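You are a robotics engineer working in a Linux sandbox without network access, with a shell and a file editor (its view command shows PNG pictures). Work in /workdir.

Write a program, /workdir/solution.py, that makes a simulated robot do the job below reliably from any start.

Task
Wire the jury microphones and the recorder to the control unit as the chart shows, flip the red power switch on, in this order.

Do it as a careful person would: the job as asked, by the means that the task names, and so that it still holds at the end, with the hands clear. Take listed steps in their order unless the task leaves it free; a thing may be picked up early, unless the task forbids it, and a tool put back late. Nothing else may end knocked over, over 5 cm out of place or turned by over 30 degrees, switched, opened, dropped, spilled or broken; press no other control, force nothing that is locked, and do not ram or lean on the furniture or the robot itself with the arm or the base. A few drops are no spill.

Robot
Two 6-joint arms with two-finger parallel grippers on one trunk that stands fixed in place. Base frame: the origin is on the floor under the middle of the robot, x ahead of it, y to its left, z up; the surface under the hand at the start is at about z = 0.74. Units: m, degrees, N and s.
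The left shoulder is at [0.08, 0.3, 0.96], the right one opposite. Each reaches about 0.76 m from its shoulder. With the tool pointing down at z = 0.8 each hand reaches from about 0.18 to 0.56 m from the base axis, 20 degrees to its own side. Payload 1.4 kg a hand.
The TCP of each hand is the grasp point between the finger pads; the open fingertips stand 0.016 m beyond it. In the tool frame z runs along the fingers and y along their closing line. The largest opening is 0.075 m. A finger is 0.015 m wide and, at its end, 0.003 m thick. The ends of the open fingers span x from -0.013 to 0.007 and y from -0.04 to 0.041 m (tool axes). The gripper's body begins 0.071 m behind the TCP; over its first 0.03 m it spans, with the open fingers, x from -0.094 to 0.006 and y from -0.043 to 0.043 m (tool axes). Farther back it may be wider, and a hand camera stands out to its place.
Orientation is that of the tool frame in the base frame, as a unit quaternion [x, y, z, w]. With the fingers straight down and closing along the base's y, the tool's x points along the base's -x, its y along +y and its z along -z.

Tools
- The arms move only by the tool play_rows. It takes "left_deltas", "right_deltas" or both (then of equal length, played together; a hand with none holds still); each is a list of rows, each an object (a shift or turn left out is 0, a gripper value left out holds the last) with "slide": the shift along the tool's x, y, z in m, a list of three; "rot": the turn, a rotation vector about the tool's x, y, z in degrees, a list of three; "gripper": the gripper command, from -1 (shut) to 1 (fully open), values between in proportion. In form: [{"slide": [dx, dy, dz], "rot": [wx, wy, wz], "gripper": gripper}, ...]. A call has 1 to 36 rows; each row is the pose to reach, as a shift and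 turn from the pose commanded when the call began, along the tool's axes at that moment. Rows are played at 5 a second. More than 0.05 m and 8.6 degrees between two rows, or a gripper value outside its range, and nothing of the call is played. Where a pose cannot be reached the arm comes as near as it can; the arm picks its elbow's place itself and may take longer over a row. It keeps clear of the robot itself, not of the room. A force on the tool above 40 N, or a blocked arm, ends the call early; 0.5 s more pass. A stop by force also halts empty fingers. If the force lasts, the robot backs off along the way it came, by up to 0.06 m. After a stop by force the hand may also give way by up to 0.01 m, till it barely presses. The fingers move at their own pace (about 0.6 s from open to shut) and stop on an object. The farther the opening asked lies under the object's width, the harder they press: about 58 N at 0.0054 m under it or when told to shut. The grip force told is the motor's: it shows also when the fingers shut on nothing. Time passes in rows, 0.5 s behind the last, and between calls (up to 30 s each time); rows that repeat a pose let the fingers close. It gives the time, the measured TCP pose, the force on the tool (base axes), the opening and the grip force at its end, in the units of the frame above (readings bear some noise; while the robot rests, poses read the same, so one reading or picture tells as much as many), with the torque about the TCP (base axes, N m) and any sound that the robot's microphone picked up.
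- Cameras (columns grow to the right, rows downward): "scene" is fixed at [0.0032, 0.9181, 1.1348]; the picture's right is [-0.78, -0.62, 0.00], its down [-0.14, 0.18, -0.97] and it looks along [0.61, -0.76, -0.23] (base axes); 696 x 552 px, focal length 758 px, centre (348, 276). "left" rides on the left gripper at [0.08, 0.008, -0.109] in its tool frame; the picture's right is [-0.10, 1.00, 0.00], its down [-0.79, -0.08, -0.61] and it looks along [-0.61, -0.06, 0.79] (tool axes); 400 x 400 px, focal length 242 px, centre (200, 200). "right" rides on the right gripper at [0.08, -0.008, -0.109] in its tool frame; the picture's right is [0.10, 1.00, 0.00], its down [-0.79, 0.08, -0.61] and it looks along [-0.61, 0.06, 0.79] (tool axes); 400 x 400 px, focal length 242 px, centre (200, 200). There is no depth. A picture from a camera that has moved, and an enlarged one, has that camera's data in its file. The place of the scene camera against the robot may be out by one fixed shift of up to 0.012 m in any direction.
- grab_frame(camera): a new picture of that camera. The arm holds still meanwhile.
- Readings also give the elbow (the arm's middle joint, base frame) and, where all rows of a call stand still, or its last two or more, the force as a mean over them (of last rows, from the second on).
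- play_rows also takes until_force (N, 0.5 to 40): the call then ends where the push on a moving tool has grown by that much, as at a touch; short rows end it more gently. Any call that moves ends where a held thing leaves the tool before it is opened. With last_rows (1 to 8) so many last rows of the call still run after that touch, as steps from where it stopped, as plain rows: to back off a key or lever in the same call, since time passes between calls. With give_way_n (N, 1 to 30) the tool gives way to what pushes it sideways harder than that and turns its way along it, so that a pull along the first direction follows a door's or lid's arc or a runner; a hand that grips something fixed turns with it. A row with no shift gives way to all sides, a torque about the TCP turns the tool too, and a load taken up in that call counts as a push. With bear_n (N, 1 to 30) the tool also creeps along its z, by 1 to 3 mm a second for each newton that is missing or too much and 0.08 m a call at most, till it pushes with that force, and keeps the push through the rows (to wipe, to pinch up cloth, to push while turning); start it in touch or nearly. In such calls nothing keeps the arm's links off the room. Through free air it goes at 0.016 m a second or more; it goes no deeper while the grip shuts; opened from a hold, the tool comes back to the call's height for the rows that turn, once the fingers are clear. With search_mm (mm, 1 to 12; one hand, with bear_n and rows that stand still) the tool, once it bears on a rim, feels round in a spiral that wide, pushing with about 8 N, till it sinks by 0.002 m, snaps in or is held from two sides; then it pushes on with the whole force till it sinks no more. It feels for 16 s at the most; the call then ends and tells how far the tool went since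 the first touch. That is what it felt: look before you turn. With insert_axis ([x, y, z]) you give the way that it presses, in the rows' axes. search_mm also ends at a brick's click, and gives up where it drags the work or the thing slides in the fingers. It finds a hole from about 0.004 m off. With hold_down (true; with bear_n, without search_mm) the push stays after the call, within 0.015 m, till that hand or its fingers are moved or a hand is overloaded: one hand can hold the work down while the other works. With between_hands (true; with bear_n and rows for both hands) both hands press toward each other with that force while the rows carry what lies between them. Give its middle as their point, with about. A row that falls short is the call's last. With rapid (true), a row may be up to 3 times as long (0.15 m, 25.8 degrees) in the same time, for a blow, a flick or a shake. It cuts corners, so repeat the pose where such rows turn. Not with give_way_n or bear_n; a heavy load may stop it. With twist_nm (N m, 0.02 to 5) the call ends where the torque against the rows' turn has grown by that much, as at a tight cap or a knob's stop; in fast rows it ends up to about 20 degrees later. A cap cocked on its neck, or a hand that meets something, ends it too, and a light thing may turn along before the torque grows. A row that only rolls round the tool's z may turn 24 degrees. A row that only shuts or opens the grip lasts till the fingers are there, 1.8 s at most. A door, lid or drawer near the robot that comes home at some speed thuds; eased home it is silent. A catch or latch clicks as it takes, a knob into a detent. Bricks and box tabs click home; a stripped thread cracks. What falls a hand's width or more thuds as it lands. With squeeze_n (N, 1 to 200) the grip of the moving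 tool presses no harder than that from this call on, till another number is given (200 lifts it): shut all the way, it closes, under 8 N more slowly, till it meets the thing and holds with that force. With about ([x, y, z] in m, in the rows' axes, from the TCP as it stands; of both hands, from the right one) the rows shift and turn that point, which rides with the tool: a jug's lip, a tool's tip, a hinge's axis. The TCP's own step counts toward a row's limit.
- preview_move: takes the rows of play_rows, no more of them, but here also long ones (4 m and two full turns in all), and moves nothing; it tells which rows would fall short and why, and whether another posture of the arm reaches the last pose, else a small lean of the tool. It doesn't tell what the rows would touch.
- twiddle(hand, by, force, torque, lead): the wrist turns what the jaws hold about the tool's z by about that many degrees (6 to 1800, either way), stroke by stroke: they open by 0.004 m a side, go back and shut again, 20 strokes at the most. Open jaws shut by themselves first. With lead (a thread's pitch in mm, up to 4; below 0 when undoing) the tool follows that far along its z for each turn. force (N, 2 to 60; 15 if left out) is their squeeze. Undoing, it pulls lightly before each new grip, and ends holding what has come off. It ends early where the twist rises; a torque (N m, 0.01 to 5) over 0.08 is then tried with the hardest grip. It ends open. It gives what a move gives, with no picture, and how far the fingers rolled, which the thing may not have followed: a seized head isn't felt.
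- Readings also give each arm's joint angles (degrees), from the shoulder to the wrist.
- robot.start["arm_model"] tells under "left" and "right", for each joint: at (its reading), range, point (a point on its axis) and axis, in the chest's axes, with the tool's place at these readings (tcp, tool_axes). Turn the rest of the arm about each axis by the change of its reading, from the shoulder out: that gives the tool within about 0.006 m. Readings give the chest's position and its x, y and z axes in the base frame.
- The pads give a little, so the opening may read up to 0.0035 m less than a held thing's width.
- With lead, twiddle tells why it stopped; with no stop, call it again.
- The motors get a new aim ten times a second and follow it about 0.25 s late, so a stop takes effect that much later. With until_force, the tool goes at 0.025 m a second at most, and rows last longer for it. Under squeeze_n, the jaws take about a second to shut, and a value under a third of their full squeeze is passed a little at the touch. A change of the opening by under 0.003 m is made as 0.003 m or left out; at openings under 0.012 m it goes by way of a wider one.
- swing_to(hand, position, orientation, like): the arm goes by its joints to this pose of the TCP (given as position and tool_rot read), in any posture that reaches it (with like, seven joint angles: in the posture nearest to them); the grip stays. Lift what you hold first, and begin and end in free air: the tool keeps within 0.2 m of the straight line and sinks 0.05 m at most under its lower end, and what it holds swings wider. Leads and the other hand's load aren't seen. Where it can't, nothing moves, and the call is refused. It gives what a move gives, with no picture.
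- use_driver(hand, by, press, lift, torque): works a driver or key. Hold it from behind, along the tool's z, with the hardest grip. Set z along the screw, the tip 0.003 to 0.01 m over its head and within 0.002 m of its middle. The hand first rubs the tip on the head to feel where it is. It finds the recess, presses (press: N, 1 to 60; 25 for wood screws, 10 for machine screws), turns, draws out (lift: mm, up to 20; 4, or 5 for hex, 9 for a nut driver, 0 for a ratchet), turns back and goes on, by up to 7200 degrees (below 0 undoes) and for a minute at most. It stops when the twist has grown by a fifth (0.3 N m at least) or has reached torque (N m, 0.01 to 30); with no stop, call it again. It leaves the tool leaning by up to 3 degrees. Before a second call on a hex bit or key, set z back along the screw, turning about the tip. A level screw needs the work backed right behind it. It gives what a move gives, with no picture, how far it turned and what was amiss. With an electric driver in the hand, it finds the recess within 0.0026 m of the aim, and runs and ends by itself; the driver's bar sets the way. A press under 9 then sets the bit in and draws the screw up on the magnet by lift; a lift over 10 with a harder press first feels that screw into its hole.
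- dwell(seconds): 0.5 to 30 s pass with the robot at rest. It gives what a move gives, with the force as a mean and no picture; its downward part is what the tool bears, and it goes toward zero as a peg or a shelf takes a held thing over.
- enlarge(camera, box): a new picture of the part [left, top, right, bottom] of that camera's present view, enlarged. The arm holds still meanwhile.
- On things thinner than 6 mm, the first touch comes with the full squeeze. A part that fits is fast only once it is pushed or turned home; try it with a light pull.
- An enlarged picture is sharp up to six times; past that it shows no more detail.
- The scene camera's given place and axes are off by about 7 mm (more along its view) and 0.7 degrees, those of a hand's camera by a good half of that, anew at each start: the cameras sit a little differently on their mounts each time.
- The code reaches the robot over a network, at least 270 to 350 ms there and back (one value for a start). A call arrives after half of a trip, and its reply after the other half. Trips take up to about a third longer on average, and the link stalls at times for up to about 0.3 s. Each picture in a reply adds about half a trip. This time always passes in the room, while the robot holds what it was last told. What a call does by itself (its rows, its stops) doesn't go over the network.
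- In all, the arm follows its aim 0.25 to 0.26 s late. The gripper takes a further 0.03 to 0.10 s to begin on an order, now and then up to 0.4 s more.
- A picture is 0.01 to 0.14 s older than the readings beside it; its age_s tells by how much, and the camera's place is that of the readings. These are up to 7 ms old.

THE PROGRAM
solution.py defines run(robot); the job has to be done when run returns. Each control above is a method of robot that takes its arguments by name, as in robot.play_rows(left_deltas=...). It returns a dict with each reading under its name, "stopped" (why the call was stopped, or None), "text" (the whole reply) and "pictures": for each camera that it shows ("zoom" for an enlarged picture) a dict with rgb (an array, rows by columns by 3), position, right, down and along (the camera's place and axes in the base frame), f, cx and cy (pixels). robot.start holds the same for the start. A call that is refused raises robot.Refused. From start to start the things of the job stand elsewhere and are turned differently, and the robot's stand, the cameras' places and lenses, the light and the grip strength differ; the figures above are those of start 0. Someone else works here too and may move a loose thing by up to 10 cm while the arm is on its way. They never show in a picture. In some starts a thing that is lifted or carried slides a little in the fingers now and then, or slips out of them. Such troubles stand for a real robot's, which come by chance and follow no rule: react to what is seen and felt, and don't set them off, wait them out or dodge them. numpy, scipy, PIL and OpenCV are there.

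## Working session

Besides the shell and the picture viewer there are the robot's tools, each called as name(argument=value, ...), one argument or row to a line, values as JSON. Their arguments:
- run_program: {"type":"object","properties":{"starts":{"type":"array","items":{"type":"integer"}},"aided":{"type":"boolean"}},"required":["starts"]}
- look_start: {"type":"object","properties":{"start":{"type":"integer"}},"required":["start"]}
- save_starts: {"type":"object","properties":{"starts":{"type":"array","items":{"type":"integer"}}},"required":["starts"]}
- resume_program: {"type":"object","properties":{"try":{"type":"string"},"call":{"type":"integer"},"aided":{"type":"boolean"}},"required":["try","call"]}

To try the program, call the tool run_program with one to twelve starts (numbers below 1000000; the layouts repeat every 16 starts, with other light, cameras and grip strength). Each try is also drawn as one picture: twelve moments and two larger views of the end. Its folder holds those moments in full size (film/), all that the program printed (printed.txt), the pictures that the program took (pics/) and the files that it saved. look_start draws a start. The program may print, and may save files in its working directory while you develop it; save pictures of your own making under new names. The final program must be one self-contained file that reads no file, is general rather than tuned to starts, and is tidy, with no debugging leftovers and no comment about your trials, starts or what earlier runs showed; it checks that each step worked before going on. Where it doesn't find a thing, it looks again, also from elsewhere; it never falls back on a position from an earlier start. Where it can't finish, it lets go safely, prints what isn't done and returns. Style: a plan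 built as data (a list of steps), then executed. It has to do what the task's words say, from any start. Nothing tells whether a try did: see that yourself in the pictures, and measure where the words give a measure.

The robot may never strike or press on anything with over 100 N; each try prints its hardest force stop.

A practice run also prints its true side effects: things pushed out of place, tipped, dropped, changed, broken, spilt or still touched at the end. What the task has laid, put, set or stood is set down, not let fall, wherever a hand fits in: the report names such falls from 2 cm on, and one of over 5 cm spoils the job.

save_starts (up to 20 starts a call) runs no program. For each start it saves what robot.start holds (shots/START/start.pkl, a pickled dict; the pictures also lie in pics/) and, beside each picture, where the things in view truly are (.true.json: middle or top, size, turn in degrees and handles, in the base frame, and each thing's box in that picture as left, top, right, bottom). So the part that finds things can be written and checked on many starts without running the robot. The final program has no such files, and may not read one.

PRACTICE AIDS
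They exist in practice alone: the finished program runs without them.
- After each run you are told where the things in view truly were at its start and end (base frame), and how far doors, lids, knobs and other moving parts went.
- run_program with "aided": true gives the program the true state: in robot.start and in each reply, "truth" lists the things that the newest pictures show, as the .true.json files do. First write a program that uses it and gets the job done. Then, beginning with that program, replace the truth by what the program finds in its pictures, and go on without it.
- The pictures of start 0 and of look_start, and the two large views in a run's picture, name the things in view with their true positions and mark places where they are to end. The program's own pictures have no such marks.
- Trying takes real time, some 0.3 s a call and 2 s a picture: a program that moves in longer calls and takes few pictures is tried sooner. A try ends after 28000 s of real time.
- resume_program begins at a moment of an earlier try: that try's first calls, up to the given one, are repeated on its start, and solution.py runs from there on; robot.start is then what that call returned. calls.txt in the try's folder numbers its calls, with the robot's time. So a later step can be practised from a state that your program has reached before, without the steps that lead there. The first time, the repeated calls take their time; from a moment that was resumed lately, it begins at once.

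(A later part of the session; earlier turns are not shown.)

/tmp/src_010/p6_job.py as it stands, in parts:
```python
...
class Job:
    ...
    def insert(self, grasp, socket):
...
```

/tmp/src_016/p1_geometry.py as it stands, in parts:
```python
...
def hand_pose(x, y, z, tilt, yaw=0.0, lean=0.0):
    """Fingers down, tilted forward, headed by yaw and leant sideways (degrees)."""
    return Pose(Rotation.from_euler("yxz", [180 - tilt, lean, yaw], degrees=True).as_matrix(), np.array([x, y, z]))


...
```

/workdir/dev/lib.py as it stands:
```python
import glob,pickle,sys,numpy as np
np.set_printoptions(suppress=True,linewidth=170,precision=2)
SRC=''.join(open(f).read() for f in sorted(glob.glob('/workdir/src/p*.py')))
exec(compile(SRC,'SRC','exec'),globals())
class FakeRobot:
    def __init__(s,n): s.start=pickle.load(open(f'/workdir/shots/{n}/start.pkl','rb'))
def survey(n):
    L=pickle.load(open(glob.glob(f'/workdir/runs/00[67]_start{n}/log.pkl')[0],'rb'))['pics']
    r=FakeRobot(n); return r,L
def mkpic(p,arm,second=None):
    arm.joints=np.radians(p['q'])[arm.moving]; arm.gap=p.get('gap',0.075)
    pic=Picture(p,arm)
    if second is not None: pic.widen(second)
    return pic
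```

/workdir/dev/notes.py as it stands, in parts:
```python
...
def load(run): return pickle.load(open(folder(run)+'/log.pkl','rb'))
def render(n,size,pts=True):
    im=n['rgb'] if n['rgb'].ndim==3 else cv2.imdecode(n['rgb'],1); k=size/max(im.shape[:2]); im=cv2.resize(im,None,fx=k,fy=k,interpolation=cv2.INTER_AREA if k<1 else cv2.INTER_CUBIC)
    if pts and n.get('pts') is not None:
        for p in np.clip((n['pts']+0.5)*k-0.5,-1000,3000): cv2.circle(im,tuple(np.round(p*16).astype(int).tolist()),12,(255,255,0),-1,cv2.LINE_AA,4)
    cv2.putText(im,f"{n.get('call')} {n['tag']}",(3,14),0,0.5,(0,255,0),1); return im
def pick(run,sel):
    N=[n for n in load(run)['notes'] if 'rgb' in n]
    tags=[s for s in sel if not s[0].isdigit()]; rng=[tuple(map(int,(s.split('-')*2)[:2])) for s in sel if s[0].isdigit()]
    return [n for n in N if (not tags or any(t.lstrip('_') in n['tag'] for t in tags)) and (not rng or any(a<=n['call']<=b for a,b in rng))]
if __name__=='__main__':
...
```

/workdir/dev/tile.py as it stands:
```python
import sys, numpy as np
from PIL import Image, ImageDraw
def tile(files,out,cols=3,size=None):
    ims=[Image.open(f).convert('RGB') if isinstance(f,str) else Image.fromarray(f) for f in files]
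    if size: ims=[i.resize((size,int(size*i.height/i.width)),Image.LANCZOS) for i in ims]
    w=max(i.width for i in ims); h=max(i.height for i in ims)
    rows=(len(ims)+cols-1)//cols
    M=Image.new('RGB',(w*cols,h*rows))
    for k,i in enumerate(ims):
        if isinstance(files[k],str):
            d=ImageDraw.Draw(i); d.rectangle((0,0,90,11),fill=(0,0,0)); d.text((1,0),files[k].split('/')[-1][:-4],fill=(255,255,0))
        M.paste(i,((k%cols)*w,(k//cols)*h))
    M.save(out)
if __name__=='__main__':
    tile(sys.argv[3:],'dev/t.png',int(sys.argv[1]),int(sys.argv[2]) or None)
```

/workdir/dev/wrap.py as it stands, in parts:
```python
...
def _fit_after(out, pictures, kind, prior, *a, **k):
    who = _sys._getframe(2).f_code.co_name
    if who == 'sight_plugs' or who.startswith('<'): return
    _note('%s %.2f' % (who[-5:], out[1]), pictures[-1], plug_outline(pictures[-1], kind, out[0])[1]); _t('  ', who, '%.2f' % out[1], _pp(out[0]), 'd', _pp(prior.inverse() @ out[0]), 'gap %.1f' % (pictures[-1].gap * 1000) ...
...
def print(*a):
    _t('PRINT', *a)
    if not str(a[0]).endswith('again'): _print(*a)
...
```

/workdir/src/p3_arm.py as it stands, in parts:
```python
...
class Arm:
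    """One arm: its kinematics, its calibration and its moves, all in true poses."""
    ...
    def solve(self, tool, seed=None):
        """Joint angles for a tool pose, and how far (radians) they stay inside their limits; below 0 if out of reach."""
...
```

```bash
cd /workdir; python dev/sum.py 18; python - <<'E'
import sys; sys.path.insert(0,'dev')
from tile import tile
import glob
tile([sorted(glob.glob(f'runs/018_start{s}/film/*'))[-1] for s in (17,18,20,24,29,32)],'dev/t.png',3,520)
E
```

```text
== 17 748s | rrIN@37 L15.0 | clREC@91 L13.7 | m3IN@140 R13.0 | m2OUT@190 ? R12.9 | m2IN@238 ? R13.8 | m1OUT@286 R10.6 | m1IN@335 {fingers closed to 21.3 mm@344} | m1IN@351 L14.3 | clMICS@401 L12.3 knob:False knob:True
== 18 794s | rrIN@37 ? L15.1 | clREC@101 ? L13.5 | m3IN@151 R11.4 | m2OUT@204 R5.6!NO <stuck True@242> <press_again@247> R10.5 | m2IN@277 ? R14.1 | m1OUT@326 ? R13.1 | m1IN@376 L12.6 | clMICS@422 L12.7 knob:False knob:True
== 20 767s | rrIN@37 L11.6 | clREC@87 L13.5 | m3IN@136 R14.7 | m2OUT@191 ? R14.6 | m2IN@257 <set_down@265> {left arm was stopped on its way@287} | m2IN@308 {right arm was stopped on its way@318} {left arm was stopped on its way@329} {left arm was stopped on its way@341} {left arm was stopped on its way@353} {left arm was stopped on its way@365} {left arm was stopped on its way@377} {left arm was stopped on its way@389} {left arm was stopped on its way@401} {left arm was stopped on its way@413} {left arm was stopped on its way@425} {left arm was stopped on its way@437} {left arm was stopped on its way@449} {left arm was stopped on its way@461} {left arm was stopped on its way@473} {too many tries@473} {join microphone 1 OUT to microphone 2 IN@473}
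== 24 1460s | rrIN@37 L12.0 | clREC@87 STOP(40 N)@93 {left arm was stopped on its way@93} {right arm was stopped on its way@101} | clREC@115 {cable is caught@131} STOP(49 N)@132 | clREC@141 <set_down@150> | clREC@166 L13.3 | m3IN@217 ? ? R8.2 | m2OUT@271 ? R5.6!NO ? R5.9!NO <stuck True@326> <press_again@331> R10.5 | m2IN@361 ? R14.9 | m1OUT@411 R10.6 | m1IN@461 {cable is caught@474} | m1IN@484 {cable is caught@498} | clMICS@508 L10.4 | m1IN@553 {cable is caught@567} STOP(41 N)@568 | m1IN@577 {cable is caught@590} | m1IN@600 {cable is caught@614} STOP(40 N)@615 | m1IN@624 {cable is caught@638} STOP(46 N)@639 | m1IN@648 {cable is caught@662} | m1IN@672 {cable is caught@686} | m1IN@696 {cable is caught@710} | m1IN@720 {plug isn't where it was@725} | m1IN@732 {cable is caught@746} | m1IN@756 {cable is caught@770} | m1IN@780 {cable is caught@794} | m1IN@804 {cable is caught@818} | m1IN@828 {cable is caught@842} {too many tries@845} {join control MICS to microphone 1 IN; ch@845}
== 29 1175s | rrIN@37 ? L12.9 | clREC@85 L12.1 | m3IN@131 ? R12.2 | m2OUT@181 ? R13.4 | m1OUT@232 R12.7 | m2IN@280 {fingers closed to 0.0 mm@290} | m2IN@297 STOP(48 N)@305 {fingers closed to 1.9 mm@307} | m2IN@314 {fingers closed to 0.0 mm@324} | m2IN@331 {fingers closed to 0.0 mm@341} | m2IN@348 {plug isn't square in fingers@359} | m2IN@366 {plug isn't square in fingers@377} | m2IN@384 pop']@395 ? R15.4 | m1IN@434 L15.4 | clMICS@481 ? L10.6 {microphone 1 OUT is empty@537} | m1OUT@567 {plug isn't where it was@569} | m1OUT@590 {plug isn't where it was@593} | m1OUT@600 ? R11.6 knob:False knob:True
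== 32 828s | rrIN@37 L13.7 | clREC@87 L10.9 {right arm was stopped on its way@137} {right arm was stopped on its way@149} | m2OUT@156 R10.0 | m3IN@219 R10.6 | m2IN@269 ? R11.7 | m1OUT@316 ? R12.4 | m1IN@365 {cable is caught@380} | m1IN@390 ? L13.9 | clMICS@441 L13.0 knob:False knob:True
```

View /workdir/dev/t.png

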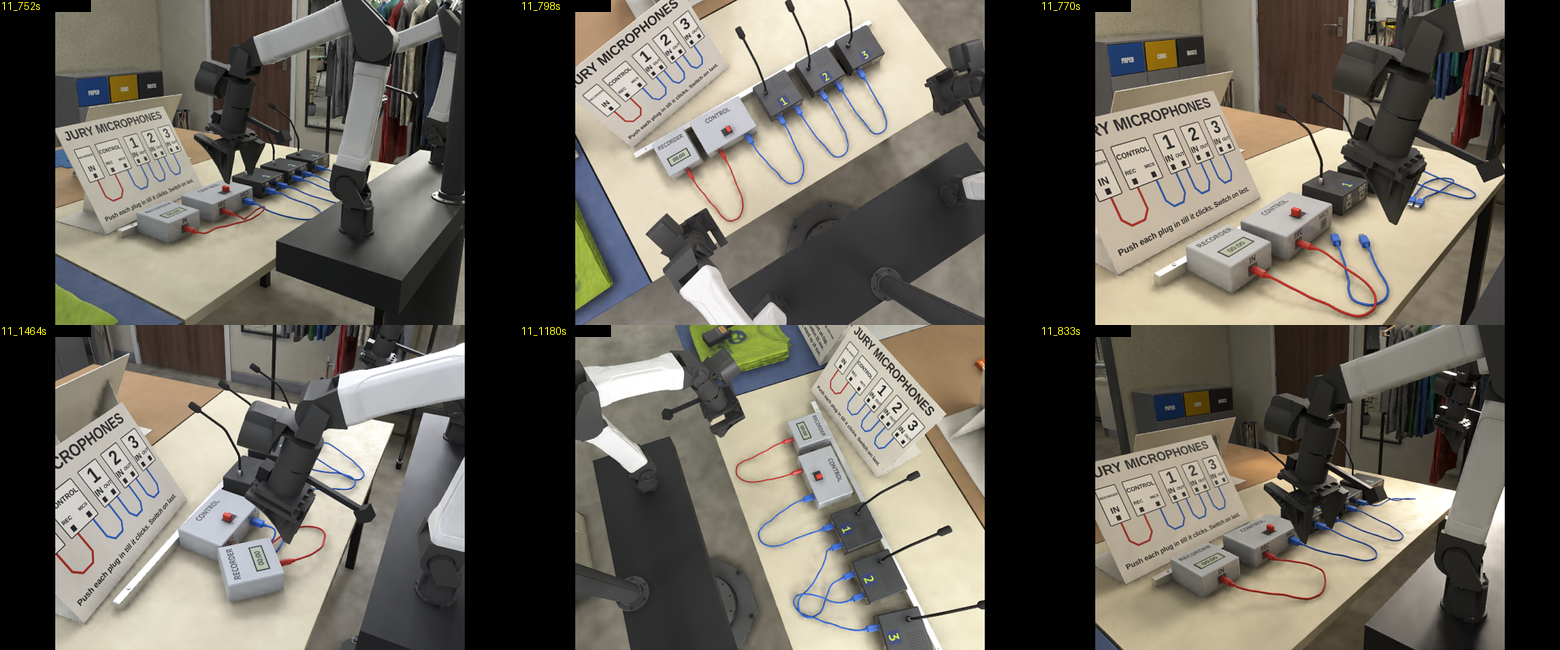

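```bash
cd /workdir; export OMP_NUM_THREADS=1 OPENBLAS_NUM_THREADS=1; cat > dev/tr.sh <<'E'
#!/bin/bash
# tr.sh RUN START A B
awk -v a=$3 -v b=$4 '{c=substr($1,2)+0; if (c>=a && c<=b) print}' /workdir/runs/$(printf %03d $1)_start$2/trace.txt | grep -v "^\[[0-9]* [0-9]*s\]       f " | sed 's/^\[\([0-9]*\) [0-9]*s\] */\1 /; s/  */ /g' | cut -c1-${5:-190}
E
chmod +x dev/tr.sh; dev/tr.sh 18 20 257 330 330; echo; dev/tr.sh 18 32 134 156 330
```

```text
257 pairs [['500,177/-101 1.00', '447,185/-99 1.00']]
257 plug_in [('microphone 2', 'IN')]
257 grasp left [449. 197. 759. 30. -99. 0.] gap 31 plug yaw -99
259 measure_plug 1.00 [447.5 171. 747.1] [ -0.9 2.7 -99.9] d [-1.2 -0.4 2.7] [-3.3 1.7 -0.9] gap 49.9
259 grasp left [ 452. 198. 760. 30. -100. 0.] gap 31 plug yaw -100
261 measure_plug 1.00 [448.2 169.1 748.8] [ -0.8 -1.9 -99.7] d [1.8 1. 1.8] [ 0.1 -4.6 0. ] gap 31.0
265 fit_held 0.95 [448. 169. 749.3] [ -0.1 -1.9 -99.7] d [-0.6 -0. 1.1] [-0.2 -2. 0. ] gap 16.1
265 fit_held 0.95 [448. 169. 749.3] [ -0.1 -1.9 -99.7] d [-0.5 -0. 1.1] [-0.2 -2. 0. ] gap 16.1
265 fit_held 0.95 [448. 169. 749.3] [ -0.1 -1.9 -99.7] d [-0.5 -0. 1.1] [-0.2 -2. 0. ] gap 16.1
265 fit_held 0.95 [448. 169. 749.3] [ -0.1 -1.9 -99.7] d [-0.5 -0. 1.1] [-0.2 -2. 0. ] gap 16.1
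265 fit_held 0.95 [448. 169. 749.3] [ -0.1 -1.9 -99.7] d [-0.5 -0. 1.1] [-0.2 -2. 0. ] gap 16.1
265 held 0.95 [448. 169. 749.3] [ -0.1 -1.9 -99.7] d [-0.6 -0. 1.1] [-0.2 -2. 0. ] gap 16.1
265 set_down []
287 !! ['left hand out of reach, approached as far as the arm can: row 10 (row 10: joint 4 at its end (1 is at the shoulder); short by 0.006 m and 1.0 degrees)']
287 PRINT microphone 1 OUT to microphone 2 IN: the left arm was stopped on its way; trying again
287 let_go []
308 pairs [['443,153/-38 1.00', '498,172/-46 0.99']]
308 plug_in [('microphone 2', 'IN')]
308 grasp right [429. 155. 764. 30. -38. 20.] gap 31 plug yaw -38
310 measure_plug 1.00 [458.9 144.8 749. ] [ -0.4 0.1 -38.2] d [-3.2 -1.5 4.1] [-2.1 -4. -0.5] gap 49.6
310 grasp right [434. 157. 764. 30. -38. 20.] gap 31 plug yaw -38
312 measure_plug 1.00 [459.8 144.4 749.9] [ -0.2 -0.1 -38.4] d [0.9 0.2 0.9] [ 0.1 -0.2 -0.1] gap 30.7
316 fit_held 0.96 [462.1 144.8 753. ] [ 20.2 -2.2 -39.2] d [ 0.2 -0. 2.1] [-0.5 -1.9 0. ] gap 16.1
316 fit_held 0.96 [462.1 144.8 753. ] [ 20.2 -2.2 -39.2] d [ 0.2 -0. 2.1] [-0.5 -1.9 0. ] gap 16.1
316 fit_held 0.96 [462.1 144.8 753. ] [ 20.2 -2.2 -39.2] d [ 0.2 -0. 2.1] [-0.5 -1.9 0. ] gap 16.1
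316 fit_held 0.96 [462.1 144.8 753. ] [ 20.2 -2.2 -39.2] d [ 0.2 -0. 2.1] [-0.5 -1.9 0. ] gap 16.1
316 fit_held 0.96 [462.2 144.8 753. ] [ 20.2 -2.2 -39.2] d [ 0.2 -0. 2.1] [-0.5 -1.9 0. ] gap 16.1
316 held 0.96 [462.1 144.8 753. ] [ 20.2 -2.2 -39.2] d [ 0.2 -0. 2.1] [-0.5 -1.9 0. ] gap 16.1
316 line_up [('microphone 2', 'IN')]
318 !! ["right hand out of reach, approached as far as the arm can: row 2 (row 2: the arm can't take that pose from this posture; short by 0.006 m and 7.0 degrees)"]
318 PRINT microphone 1 OUT to microphone 2 IN: the right arm was stopped on its way; trying again
318 let_go []
319 !! ["right hand out of reach, approached as far as the arm can: row 1 (row 1: the arm can't take that pose from this posture; short by 0.003 m and 6.0 degrees)"]
329 !! ['left hand out of reach, approached as far as the arm can: row 4 (row 4: joint 4 at its end (1 is at the shoulder); short by 0.009 m and 2.0 degrees)']
329 PRINT microphone 1 OUT to microphone 2 IN: the left arm was stopped on its way; trying again
329 let_go []

137 !! ['right hand out of reach, approached as far as the arm can: row 4 (row 4: joint 4 at its end (1 is at the shoulder); short by 0.005 m and 1.0 degrees)']
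137 PRINT microphone 2 OUT to microphone 3 IN: the right arm was stopped on its way; trying again
137 let_go []
149 !! ['right hand out of reach, approached as far as the arm can: row 10 (row 10: joint 4 at its end (1 is at the shoulder); short by 0.004 m and 0.0 degrees)']
149 PRINT microphone 2 OUT to microphone 3 IN: the right arm was stopped on its way; trying again
149 let_go []
156 pairs [['417,10/113 0.99', '466,31/114 0.99'], ['362,-136/103 0.98', '415,-124/103 0.97'], ['439,286/-113 0.76', '489,267/-113 0.74']]
156 plug_in [('microphone 2', 'OUT')]
156 grasp right [ 363. -148. 759. 30. 93. 0.] gap 34 plug yaw 103
```

```bash
cd /workdir; export OMP_NUM_THREADS=1 OPENBLAS_NUM_THREADS=1; sed -i "s/if who == 'sight_plugs' or/if who in ('sight_plugs', 'fit_held') or/" dev/wrap.py; sed -i 's/| sed/| grep -v fit_held | sed/' dev/tr.sh; sed -i "s/if 'rgb' in n\]/if 'rgb' in n and not n['tag'].startswith('_held')]/; s/t.lstrip('_') in n/t in n/" dev/notes.py
python - <<'E'
import sys; sys.path.insert(0,'dev')
from notes import *
A=pick('18:20',['map','191'])[:1]+pick('18:20',['map','257'])[:4]
B=pick('18:24',['map','87'])[:1]+pick('18:24',['map','115'])[:2]+pick('18:24',['map','141'])[:1]
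C=pick('18:29',['map','232'])[:1]+pick('18:29',['map','280'])[:1]+pick('18:29',['map','384'])[:1]
tile([render(n,520) for n in A+B+C],'dev/t.png',3)
E
dev/tr.sh 18 24 87 166 260
cd dev; python - <<'E'
from lib import *
a=Arm(FakeRobot(0),'left'); print(np.degrees(a.limits).round().tolist())
for x,y,z in((.28,.18,1.015),(.26,.1,1.015),(.3,.32,1.015),(.28,.18,.97),(.28,.18,.93)):
    print((x,y,z),[(t,np.degrees(a.solve(hand_pose(x,y,z,t))[0][3]).round()) for t in(-4,4,12,20)])
E
```

```text
87 pairs [['265,215/-77 0.99', '456,405/14 1.00']]
87 plug_in [('control', 'REC')]
87 grasp left [263. 226. 759. 30. -77. 0.] gap 28 plug yaw -77
90 measure_plug 1.00 [268.4 197.7 747.1] [ 0.2 1.4 -77.5] d [-0.7 0.6 1.6] [-3.2 0.7 -0.3] gap 50.0
90 grasp left [263. 224. 759. 30. -77. 0.] gap 28 plug yaw -77
92 measure_plug 1.00 [269.3 195.2 747.3] [ -1.2 -0.1 -77.4] d [2.7 0.3 0.2] [-1.4 -1.5 0.1] gap 27.0
93 !! ['stopped in row 4 (left hand): the force on the tool passed its limit at 40 N (the readings are from after the stop); the commanded pose is now the measured one']
93 PRINT recorder IN to control REC: the left arm was stopped on its way; trying again
93 let_go []
101 !! ['right hand out of reach, approached as far as the arm can: row 4 (row 4: joint 4 at its end (1 is at the shoulder); short by 0.004 m and 1.0 degrees)']
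101 PRINT recorder IN to control REC: the right arm was stopped on its way; trying again
101 let_go []
115 pairs [['461,374/33 0.95', '456,405/14 1.00']]
115 plug_in [('control', 'REC')]
115 grasp left [451. 368. 760. 30. 33. 0.] gap 28 plug yaw 33
118 measure_plug 0.97 [469.1 374.6 760.9] [-10.7 0. 33.2] d [-0.6 -0.4 12.4] [-5.1 0.2 0.4] gap 50.0
118 grasp left [446. 361. 773. 30. 33. -9.] gap 28 plug yaw 33
120 measure_plug 1.00 [468.4 372.7 764.6] [-1.1 1.6 33. ] d [-1.6 -1.8 3.5] [9.6 1.6 0.1] gap 27.8
124 held 0.80 [468.4 373.4 764.4] [-8.6 0.6 33. ] d [ 0.8 -0.2 3.8] [ 0.5 0.8 -0. ] gap 13.2
124 line_up [('control', 'REC')]
128 strain 2.8 [360.4 356.2 787.2] [-177.8 29.1 -147.5]
129 strain 4.1 [349.2 345. 786.6] [ 178.3 29.2 -156.3]
130 strain 8.1 [344.7 330.5 786.3] [ 175.5 28.8 -166.3]
131 strain 5.6 [355.9 347.7 786.1] [-177.2 27.6 -149.7]
131 PRINT recorder IN to control REC: the cable is caught; trying again
131 let_go []
132 !! ['stopped in row 4 (left hand): the force on the tool passed its limit at 49 N (the readings are from after the stop); the commanded pose is now the measured one']
141 pairs [['368,187/72 1.00', '456,405/14 1.00']]
141 plug_in [('control', 'REC')]
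141 grasp left [362. 176. 760. 30. 62. 0.] gap 30 plug yaw 72
144 measure_plug 1.00 [372.3 198.5 748.1] [-2.4 -0. 71. ] d [-0.4 -0.4 0.1] [-1.5 0.8 -1. ] gap 49.7
144 grasp left [364. 173. 762. 30. 71. 0.] gap 24 plug yaw 71
146 measure_plug 1.00 [373.7 202. 748.1] [-2.7 -0.3 70.7] d [ 3.8 -0.2 -0. ] [-0.4 -0.2 -0.3] gap 23.8
150 held 0.97 [374.7 196.7 751.2] [-0.8 -6.2 71.4] d [-4.7 -0. 2.2] [-0.2 -4.6 0.4] gap 13.0
150 set_down []
166 pairs [['337,189/47 1.00', '456,405/14 1.00']]
166 plug_in [('control', 'REC')]
166 grasp left [327. 182. 761. 30. 47. -9.] gap 28 plug yaw 47
[[-148.0, 173.0], [-88.0, 118.0], [2.0, 175.0], [-88.0, 88.0], [2.0, 178.0], [-118.0, 118.0]]
(0.28, 0.18, 1.015) [(-4, np.float64(87.0)), (4, np.float64(80.0)), (12, np.float64(74.0)), (20, np.float64(68.0))]
(0.26, 0.1, 1.015) [(-4, np.float64(87.0)), (4, np.float64(81.0)), (12, np.float64(76.0)), (20, np.float64(70.0))]
(0.3, 0.32, 1.015) [(-4, np.float64(87.0)), (4, np.float64(80.0)), (12, np.float64(73.0)), (20, np.float64(66.0))]
(0.28, 0.18, 0.97) [(-4, np.float64(76.0)), (4, np.float64(70.0)), (12, np.float64(64.0)), (20, np.float64(57.0))]
(0.28, 0.18, 0.93) [(-4, np.float64(67.0)), (4, np.float64(61.0)), (12, np.float64(54.0)), (20, np.float64(48.0))]
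```

View /workdir/dev/t.png

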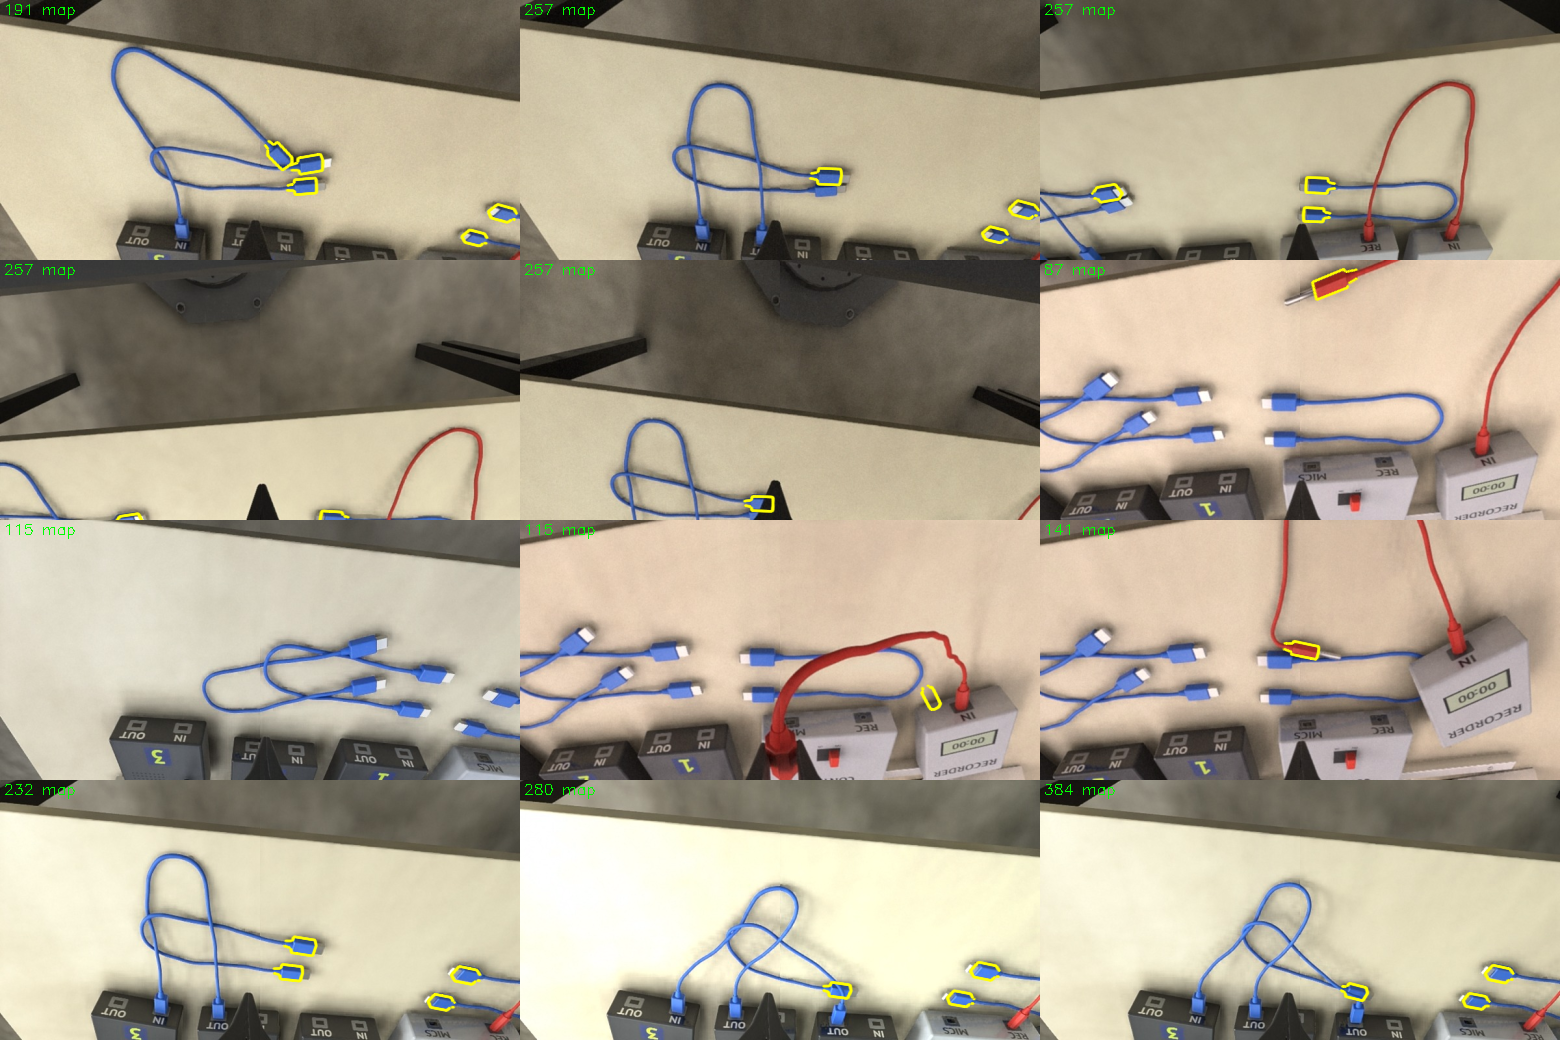

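```bash
cd /workdir; export OMP_NUM_THREADS=1 OPENBLAS_NUM_THREADS=1
python - <<'E'
import sys; sys.path.insert(0,'dev')
from notes import *
A=pick('18:29',['281-290'])+pick('18:29',['385-394'])[:3]+pick('18:24',['462-470'])+pick('18:32',['366-375'])+pick('18:17',['336-344'])[:1]
tile([render(n,300) for n in A],'dev/t.png',6)
L=load('18:24')['log']
for i in (90,92,131):
    o=L[i][2]; print(i+1,o['left_position'],o['left_joint angles'],o['left_force'],o['left_elbow'])
print([np.round(r['slide'],4).tolist() for r in L[92][1]['left_deltas']])
E
dev/tr.sh 18 29 280 297; cd dev; python - <<'E'
from lib import *
for s in range(16):
    a=Arm(FakeRobot(s),'left'); m=a.given_mount; print(s,np.round(m.p*1000),round(np.degrees(np.arctan2(-m.R[0,2],m.R[2,2]))),round(a.focal),end=' | ')
E
```

```text
91 [0.2753, 0.216, 0.7848] [12.1, 0.6, 0.0, 157.3, 3.5, 64.2, -63.0] [-0.6, -0.7, 2.5] [0.0821, 0.2951, 1.2239]
93 [0.2761, 0.2128, 0.7632] [12.7, 7.8, 0.0, 158.5, -4.9, 64.1, -62.6] [0.7, 1.1, 5.2] [0.114, 0.288, 1.2221]
132 [0.3674, 0.3426, 0.7827] [-3.8, 12.3, 0.0, 148.7, -14.2, 103.1, 21.3] [0.6, -1.4, 7.1] [0.1361, 0.3051, 1.2182]
[[0.0029, -0.0005, 0.0069], [0.0059, -0.001, 0.0139], [0.0088, -0.0015, 0.0208], [0.0088, -0.0015, 0.0208]]
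280 pairs [['435,126/-98 1.00', '488,119/-97 1.00'], ['490,-68/85 0.90', '524,-64/1 1.00']]
280 plug_in [('microphone 2', 'IN')]
280 grasp right [490. -71. 758. -0. 85. 0.] gap 31 plug yaw 85
283 measure_plug 0.89 [490.6 -49.9 748.7] [ 1. -1.4 85.7] d [-1.8 0.5 3. ] [-0.7 -2.2 1. ] gap 49.6
283 grasp right [489. -68. 759. -0. 86. 0.] gap 31 plug yaw 86
285 measure_plug 0.88 [490.7 -52.3 748.9] [ 1. -2.2 85.5] d [-2.4 -0.3 0.3] [-0. -0.9 -0.2] gap 30.4
290 PRINT microphone 1 OUT to microphone 2 IN: the fingers closed to 0.0 mm; trying again
290 let_go []
297 pairs [['488,118/-97 1.00', '435,125/-98 1.00'], ['488,-70/87 0.91', '524,-64/1 1.00']]
297 plug_in [('microphone 2', 'IN')]
297 grasp right [486. -82. 762. 30. 67. 9.] gap 36 plug yaw 87
0 [  80.    8. -108.] 38 242 | 1 [  80.    8. -108.] 38 242 | 2 [  80.    8. -108.] 38 242 | 3 [  80.    8. -108.] 38 242 | 4 [  80.    8. -108.] 38 242 | 5 [  80.    9. -108.] 38 242 | 6 [  80.    8. -108.] 38 242 | 7 [  80.    8. -108.] 38 242 | 8 [  80.    8. -108.] 38 242 | 9 [  80.    8. -108.] 38 242 | 10 [  80.    8. -108.] 38 242 | 11 [  80.    8. -108.] 38 242 | 12 [  80.    8. -108.] 38 242 | 13 [  80.    8. -108.] 38 242 | 14 [  80.    8. -108.] 38 242 | 15 [  80.    8. -108.] 38 242 | 
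```

View /workdir/dev/t.png

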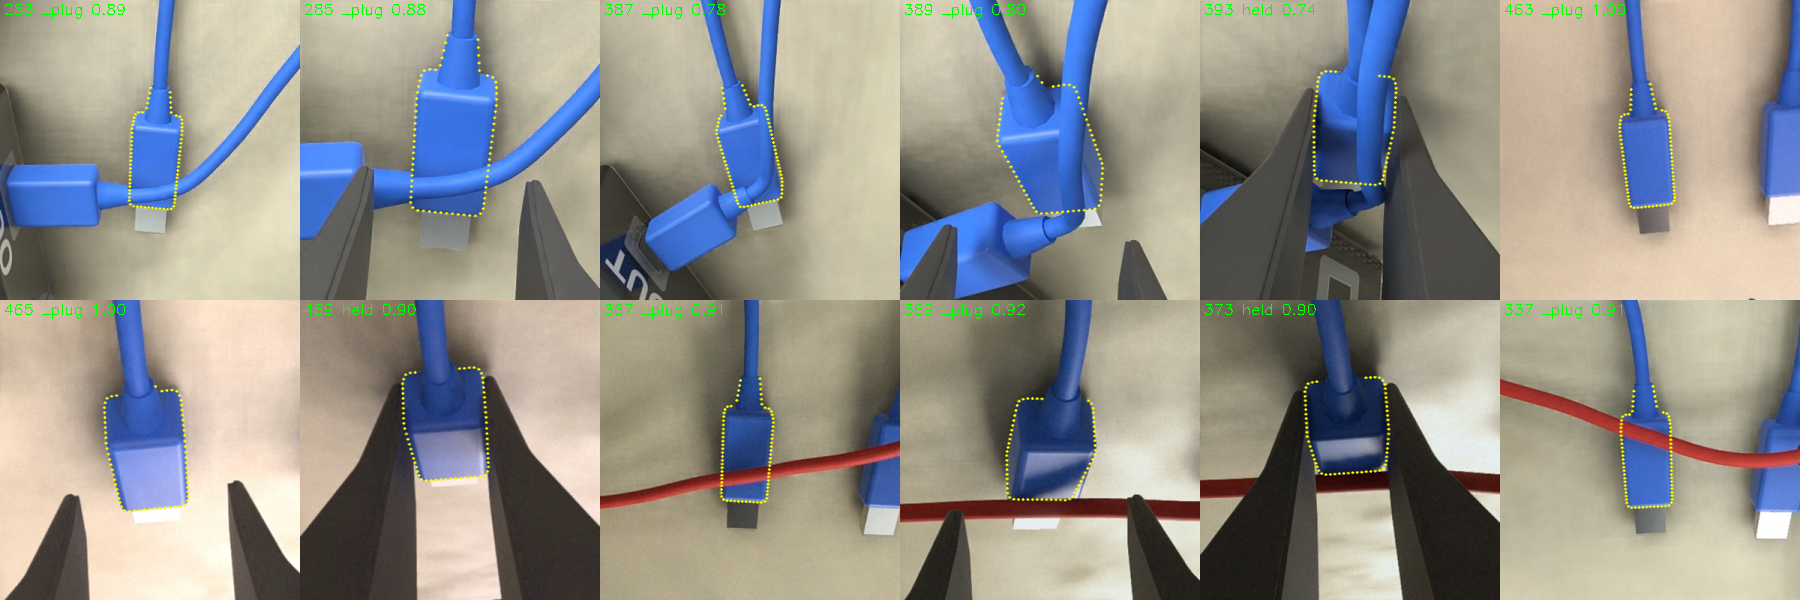

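```bash
cd /workdir; export OMP_NUM_THREADS=1 OPENBLAS_NUM_THREADS=1
python - <<'E'
import sys; sys.path.insert(0,'dev')
from notes import *
for s in (17,18,20,24,29,32):
    D=load('18:%d'%s); P=D['start']['pictures']; print(s,[(k,round(p['f']),p['rgb'].shape[:2],round(p['cx']),np.round(p['position'],3).tolist(),np.round(p['along'],2).tolist()) for k,p in P.items() if k!='scene'],D['start']['chest position'])
E
grep -h "mouth" runs/018*/trace.txt | awk '{$1="";$2="";print}' | tr -d '\n' | sed 's/mouth//g; s/  */ /g' | cut -c1-2500
```

```text
17 [('right', 242, (400, 400), 200, [0.319, -0.309, 0.993], [0.61, 0.06, -0.79]), ('left', 242, (400, 400), 200, [0.319, 0.308, 0.993], [0.61, -0.07, -0.79])] [0.0002, 0.0001, 0.9599]
18 [('right', 242, (400, 400), 200, [0.318, -0.309, 0.994], [0.6, 0.07, -0.79]), ('left', 242, (400, 400), 200, [0.318, 0.31, 0.994], [0.61, -0.06, -0.79])] [-0.0, 0.0002, 0.96]
20 [('right', 242, (400, 400), 200, [0.319, -0.308, 0.993], [0.62, 0.07, -0.78]), ('left', 242, (400, 400), 200, [0.318, 0.309, 0.994], [0.6, -0.07, -0.79])] [0.0, 0.0, 0.9601]
24 [('right', 242, (400, 400), 200, [0.319, -0.308, 0.993], [0.61, 0.06, -0.79]), ('left', 242, (400, 400), 200, [0.32, 0.309, 0.993], [0.62, -0.06, -0.79])] [0.0001, -0.0001, 0.9599]
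29 [('right', 242, (400, 400), 200, [0.32, -0.308, 0.993], [0.61, 0.06, -0.79]), ('left', 242, (400, 400), 200, [0.319, 0.309, 0.993], [0.61, -0.06, -0.79])] [-0.0, -0.0001, 0.9598]
32 [('right', 242, (400, 400), 200, [0.319, -0.309, 0.993], [0.61, 0.06, -0.79]), ('left', 242, (400, 400), 200, [0.319, 0.309, 0.993], [0.61, -0.06, -0.79])] [-0.0001, 0.0, 0.96]
 [-0.5 1.2 -1.9] [-2.4 1. 0.8] [ 0.2 0.7 -1.1] [-1.7 -0.1 0.4] [-0.9 -0.6 -0.3] [-1.8 0.5 0.9] [ 1.3 -0.3 -0.4] None [ 0.9 -0.2 0.2] None [1.8 0.4 0.8] [-0.5 0.1 0.5] [-0.2 -0.4 1. ] [-1.4 0.3 -0.3] [-1.3 -2.8 -0.7] [-1.1 1.4 0.4] None [ 0.5 0.1 -1.4] [-2.2 2.3 0.6] [-0.7 1.5 -0.3] None [-0.2 -0.3 -1.1] [-1.7 0.7 1. ] [ 1.1 -0.6 -0.4] [-0.3 0.5 0.1] [ 1.3 -0. 0. ] None [0.8 1.1 0.9] None [1.2 0.4 0.9] [-1.7 -0.1 0.5] [ 0.2 0.6 -0.4] [-0.5 0.1 0.2] [-1.6 -0.6 -1.7] [-1.5 0. 1.1] [-0.4 0.3 -1.4] [-1.2 0.6 1. ] [-2.3 -1. -0.4] [-0.1 2.2 0.3] [-0.2 -0.5 -0.4] None [-0.3 -0.8 -1.3] [-2.6 1.2 0.9] [ 0.8 -0.3 -1.3] [-1.2 -0.4 0.9] None [-1.3 -1. -0.5] None [ 0.8 -0.6 -0.4] None None [ 0.9 -0.5 -0.3] None [1. 0. 0.3] [ 0.2 -0.6 -0.1] [-0.5 0.5 -0.2] [-0.5 -0.3 0.4] [-2.6 0.2 -1.7] None [-1.2 -1. -1.2] [-1.2 2. 0.6] [-2.5 -1.7 -0.3] None [ 0.9 0.3 -0.5] None [0.3 1. 1.9] [-1. -0.2 0. ] [-0.8 -0.5 -1. ] None [-0.2 0.2 1.2] [-1.2 0.3 0.2] [-0.5 0. -0.6] None [2.8 0.2 0.5] None [ 0.3 -0.7 -1.1] [-1.5 -0.3 0.5] [ 0.2 0.5 -0.8] [-1.5 0.7 0.5] [-1.2 -1. -1. ] [-0.4 0.4 0.2] [-0.3 -1.1 -1. ] [-0.7 0.2 0.2] [ 1.4 0.2 -1.2] None [ 0.3 -0. 0.1] None [0.9 0.9 0.3] None [-1.8 -0. 0.2] [ 0.6 -0.4 0. ]
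```

save_starts(
  starts=[100,101,102,103,104,105,106,107,108,109,110,111],
)

```text
shots/100: start.pkl, pics/000_scene.true.json, pics/000_right.true.json, pics/000_left.true.json
shots/101: start.pkl, pics/000_scene.true.json, pics/000_right.true.json, pics/000_left.true.json
shots/102: start.pkl, pics/000_scene.true.json, pics/000_right.true.json, pics/000_left.true.json
shots/103: start.pkl, pics/000_scene.true.json, pics/000_right.true.json, pics/000_left.true.json
shots/104: start.pkl, pics/000_scene.true.json, pics/000_right.true.json, pics/000_left.true.json
shots/105: start.pkl, pics/000_scene.true.json, pics/000_right.true.json, pics/000_left.true.json
shots/106: start.pkl, pics/000_scene.true.json, pics/000_right.true.json, pics/000_left.true.json
shots/107: start.pkl, pics/000_scene.true.json, pics/000_right.true.json, pics/000_left.true.json
shots/108: start.pkl, pics/000_scene.true.json, pics/000_right.true.json, pics/000_left.true.json
shots/109: start.pkl, pics/000_scene.true.json, pics/000_right.true.json, pics/000_left.true.json
shots/110: start.pkl, pics/000_scene.true.json, pics/000_right.true.json, pics/000_left.true.json
shots/111: start.pkl, pics/000_scene.true.json, pics/000_right.true.json, pics/000_left.true.json
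```

```bash
cd /workdir; export OMP_NUM_THREADS=1 OPENBLAS_NUM_THREADS=1
python - <<'E'
import sys; sys.path.insert(0,'dev')
from notes import *
for s,a,b in ((24,79,87),(18,93,101)):
    L=load('18:%d'%s)['log']
    for i in range(a,b):
        n,k,o=L[i]
        if n=='enlarge' and k['box'][0]==0: p=o['pictures']['zoom']; print(s,i+1,k,np.round(p['position'],3),np.round(p['along'],2),p['f'],p['rgb'].shape)
print({round(pickle.load(open(f'shots/{s}/start.pkl','rb'))['pictures']['left']['f']) for s in range(100,112)})
A=[n for s in (17,18,29,32) for n in pick('18:%d'%s,['obs 0'])]
print(len(A))
tile([render(n,260) for n in A[:12]],'dev/t.png',6)
E
dev/tr.sh 18 24 1 87 | grep -i "observe\|!!" | cut -c1-200
```

```text
24 82 {'camera': 'left', 'box': [0, 0, 200, 200]} [0.18  0.178 1.094] [ 0.82 -0.09 -0.57] 483.1 (400, 400, 3)
24 86 {'camera': 'right', 'box': [0, 0, 200, 200]} [ 0.177 -0.187  1.103] [ 0.75  0.04 -0.66] 483.1 (400, 400, 3)
18 96 {'camera': 'left', 'box': [0, 0, 200, 200]} [0.175 0.195 1.103] [ 0.75 -0.09 -0.66] 483.1 (400, 400, 3)
18 100 {'camera': 'right', 'box': [0, 0, 200, 200]} [ 0.176 -0.193  1.108] [ 0.73  0.07 -0.68] 483.1 (400, 400, 3)
{242}
15
5 observe ['clMICS', 'clREC', 'rrIN'] 
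11 observe ['m1IN', 'm1OUT', 'm2IN', 'm2OUT', 'm3IN', 'm3OUT'] 
14 observe ['m2IN', 'm2OUT', 'm3IN', 'm3OUT'] 
17 observe ['m1IN', 'm1OUT', 'm2IN', 'm2OUT', 'm3IN'] 
20 observe ['m1IN', 'm1OUT', 'm2IN', 'm2OUT'] 
24 observe ['clMICS', 'clREC', 'rrIN'] 
27 observe ['clMICS', 'clREC', 'rrIN'] 
30 observe ['clMICS', 'm1IN'] {'m1': [474.9, 26.4, -0.4, 0.6, 0.0], 'cl': [471.0, 230.1, -2.4, -0.5, -0.2]}
55 observe ['rrIN'] {'rr': [468.2, 400.4, 18.5, -1.0, 0.3]}
57 observe ['rrIN'] {'rr': [466.2, 401.2, 18.6, -1.0, 0.3]}
76 !! ['heard: snap']
```

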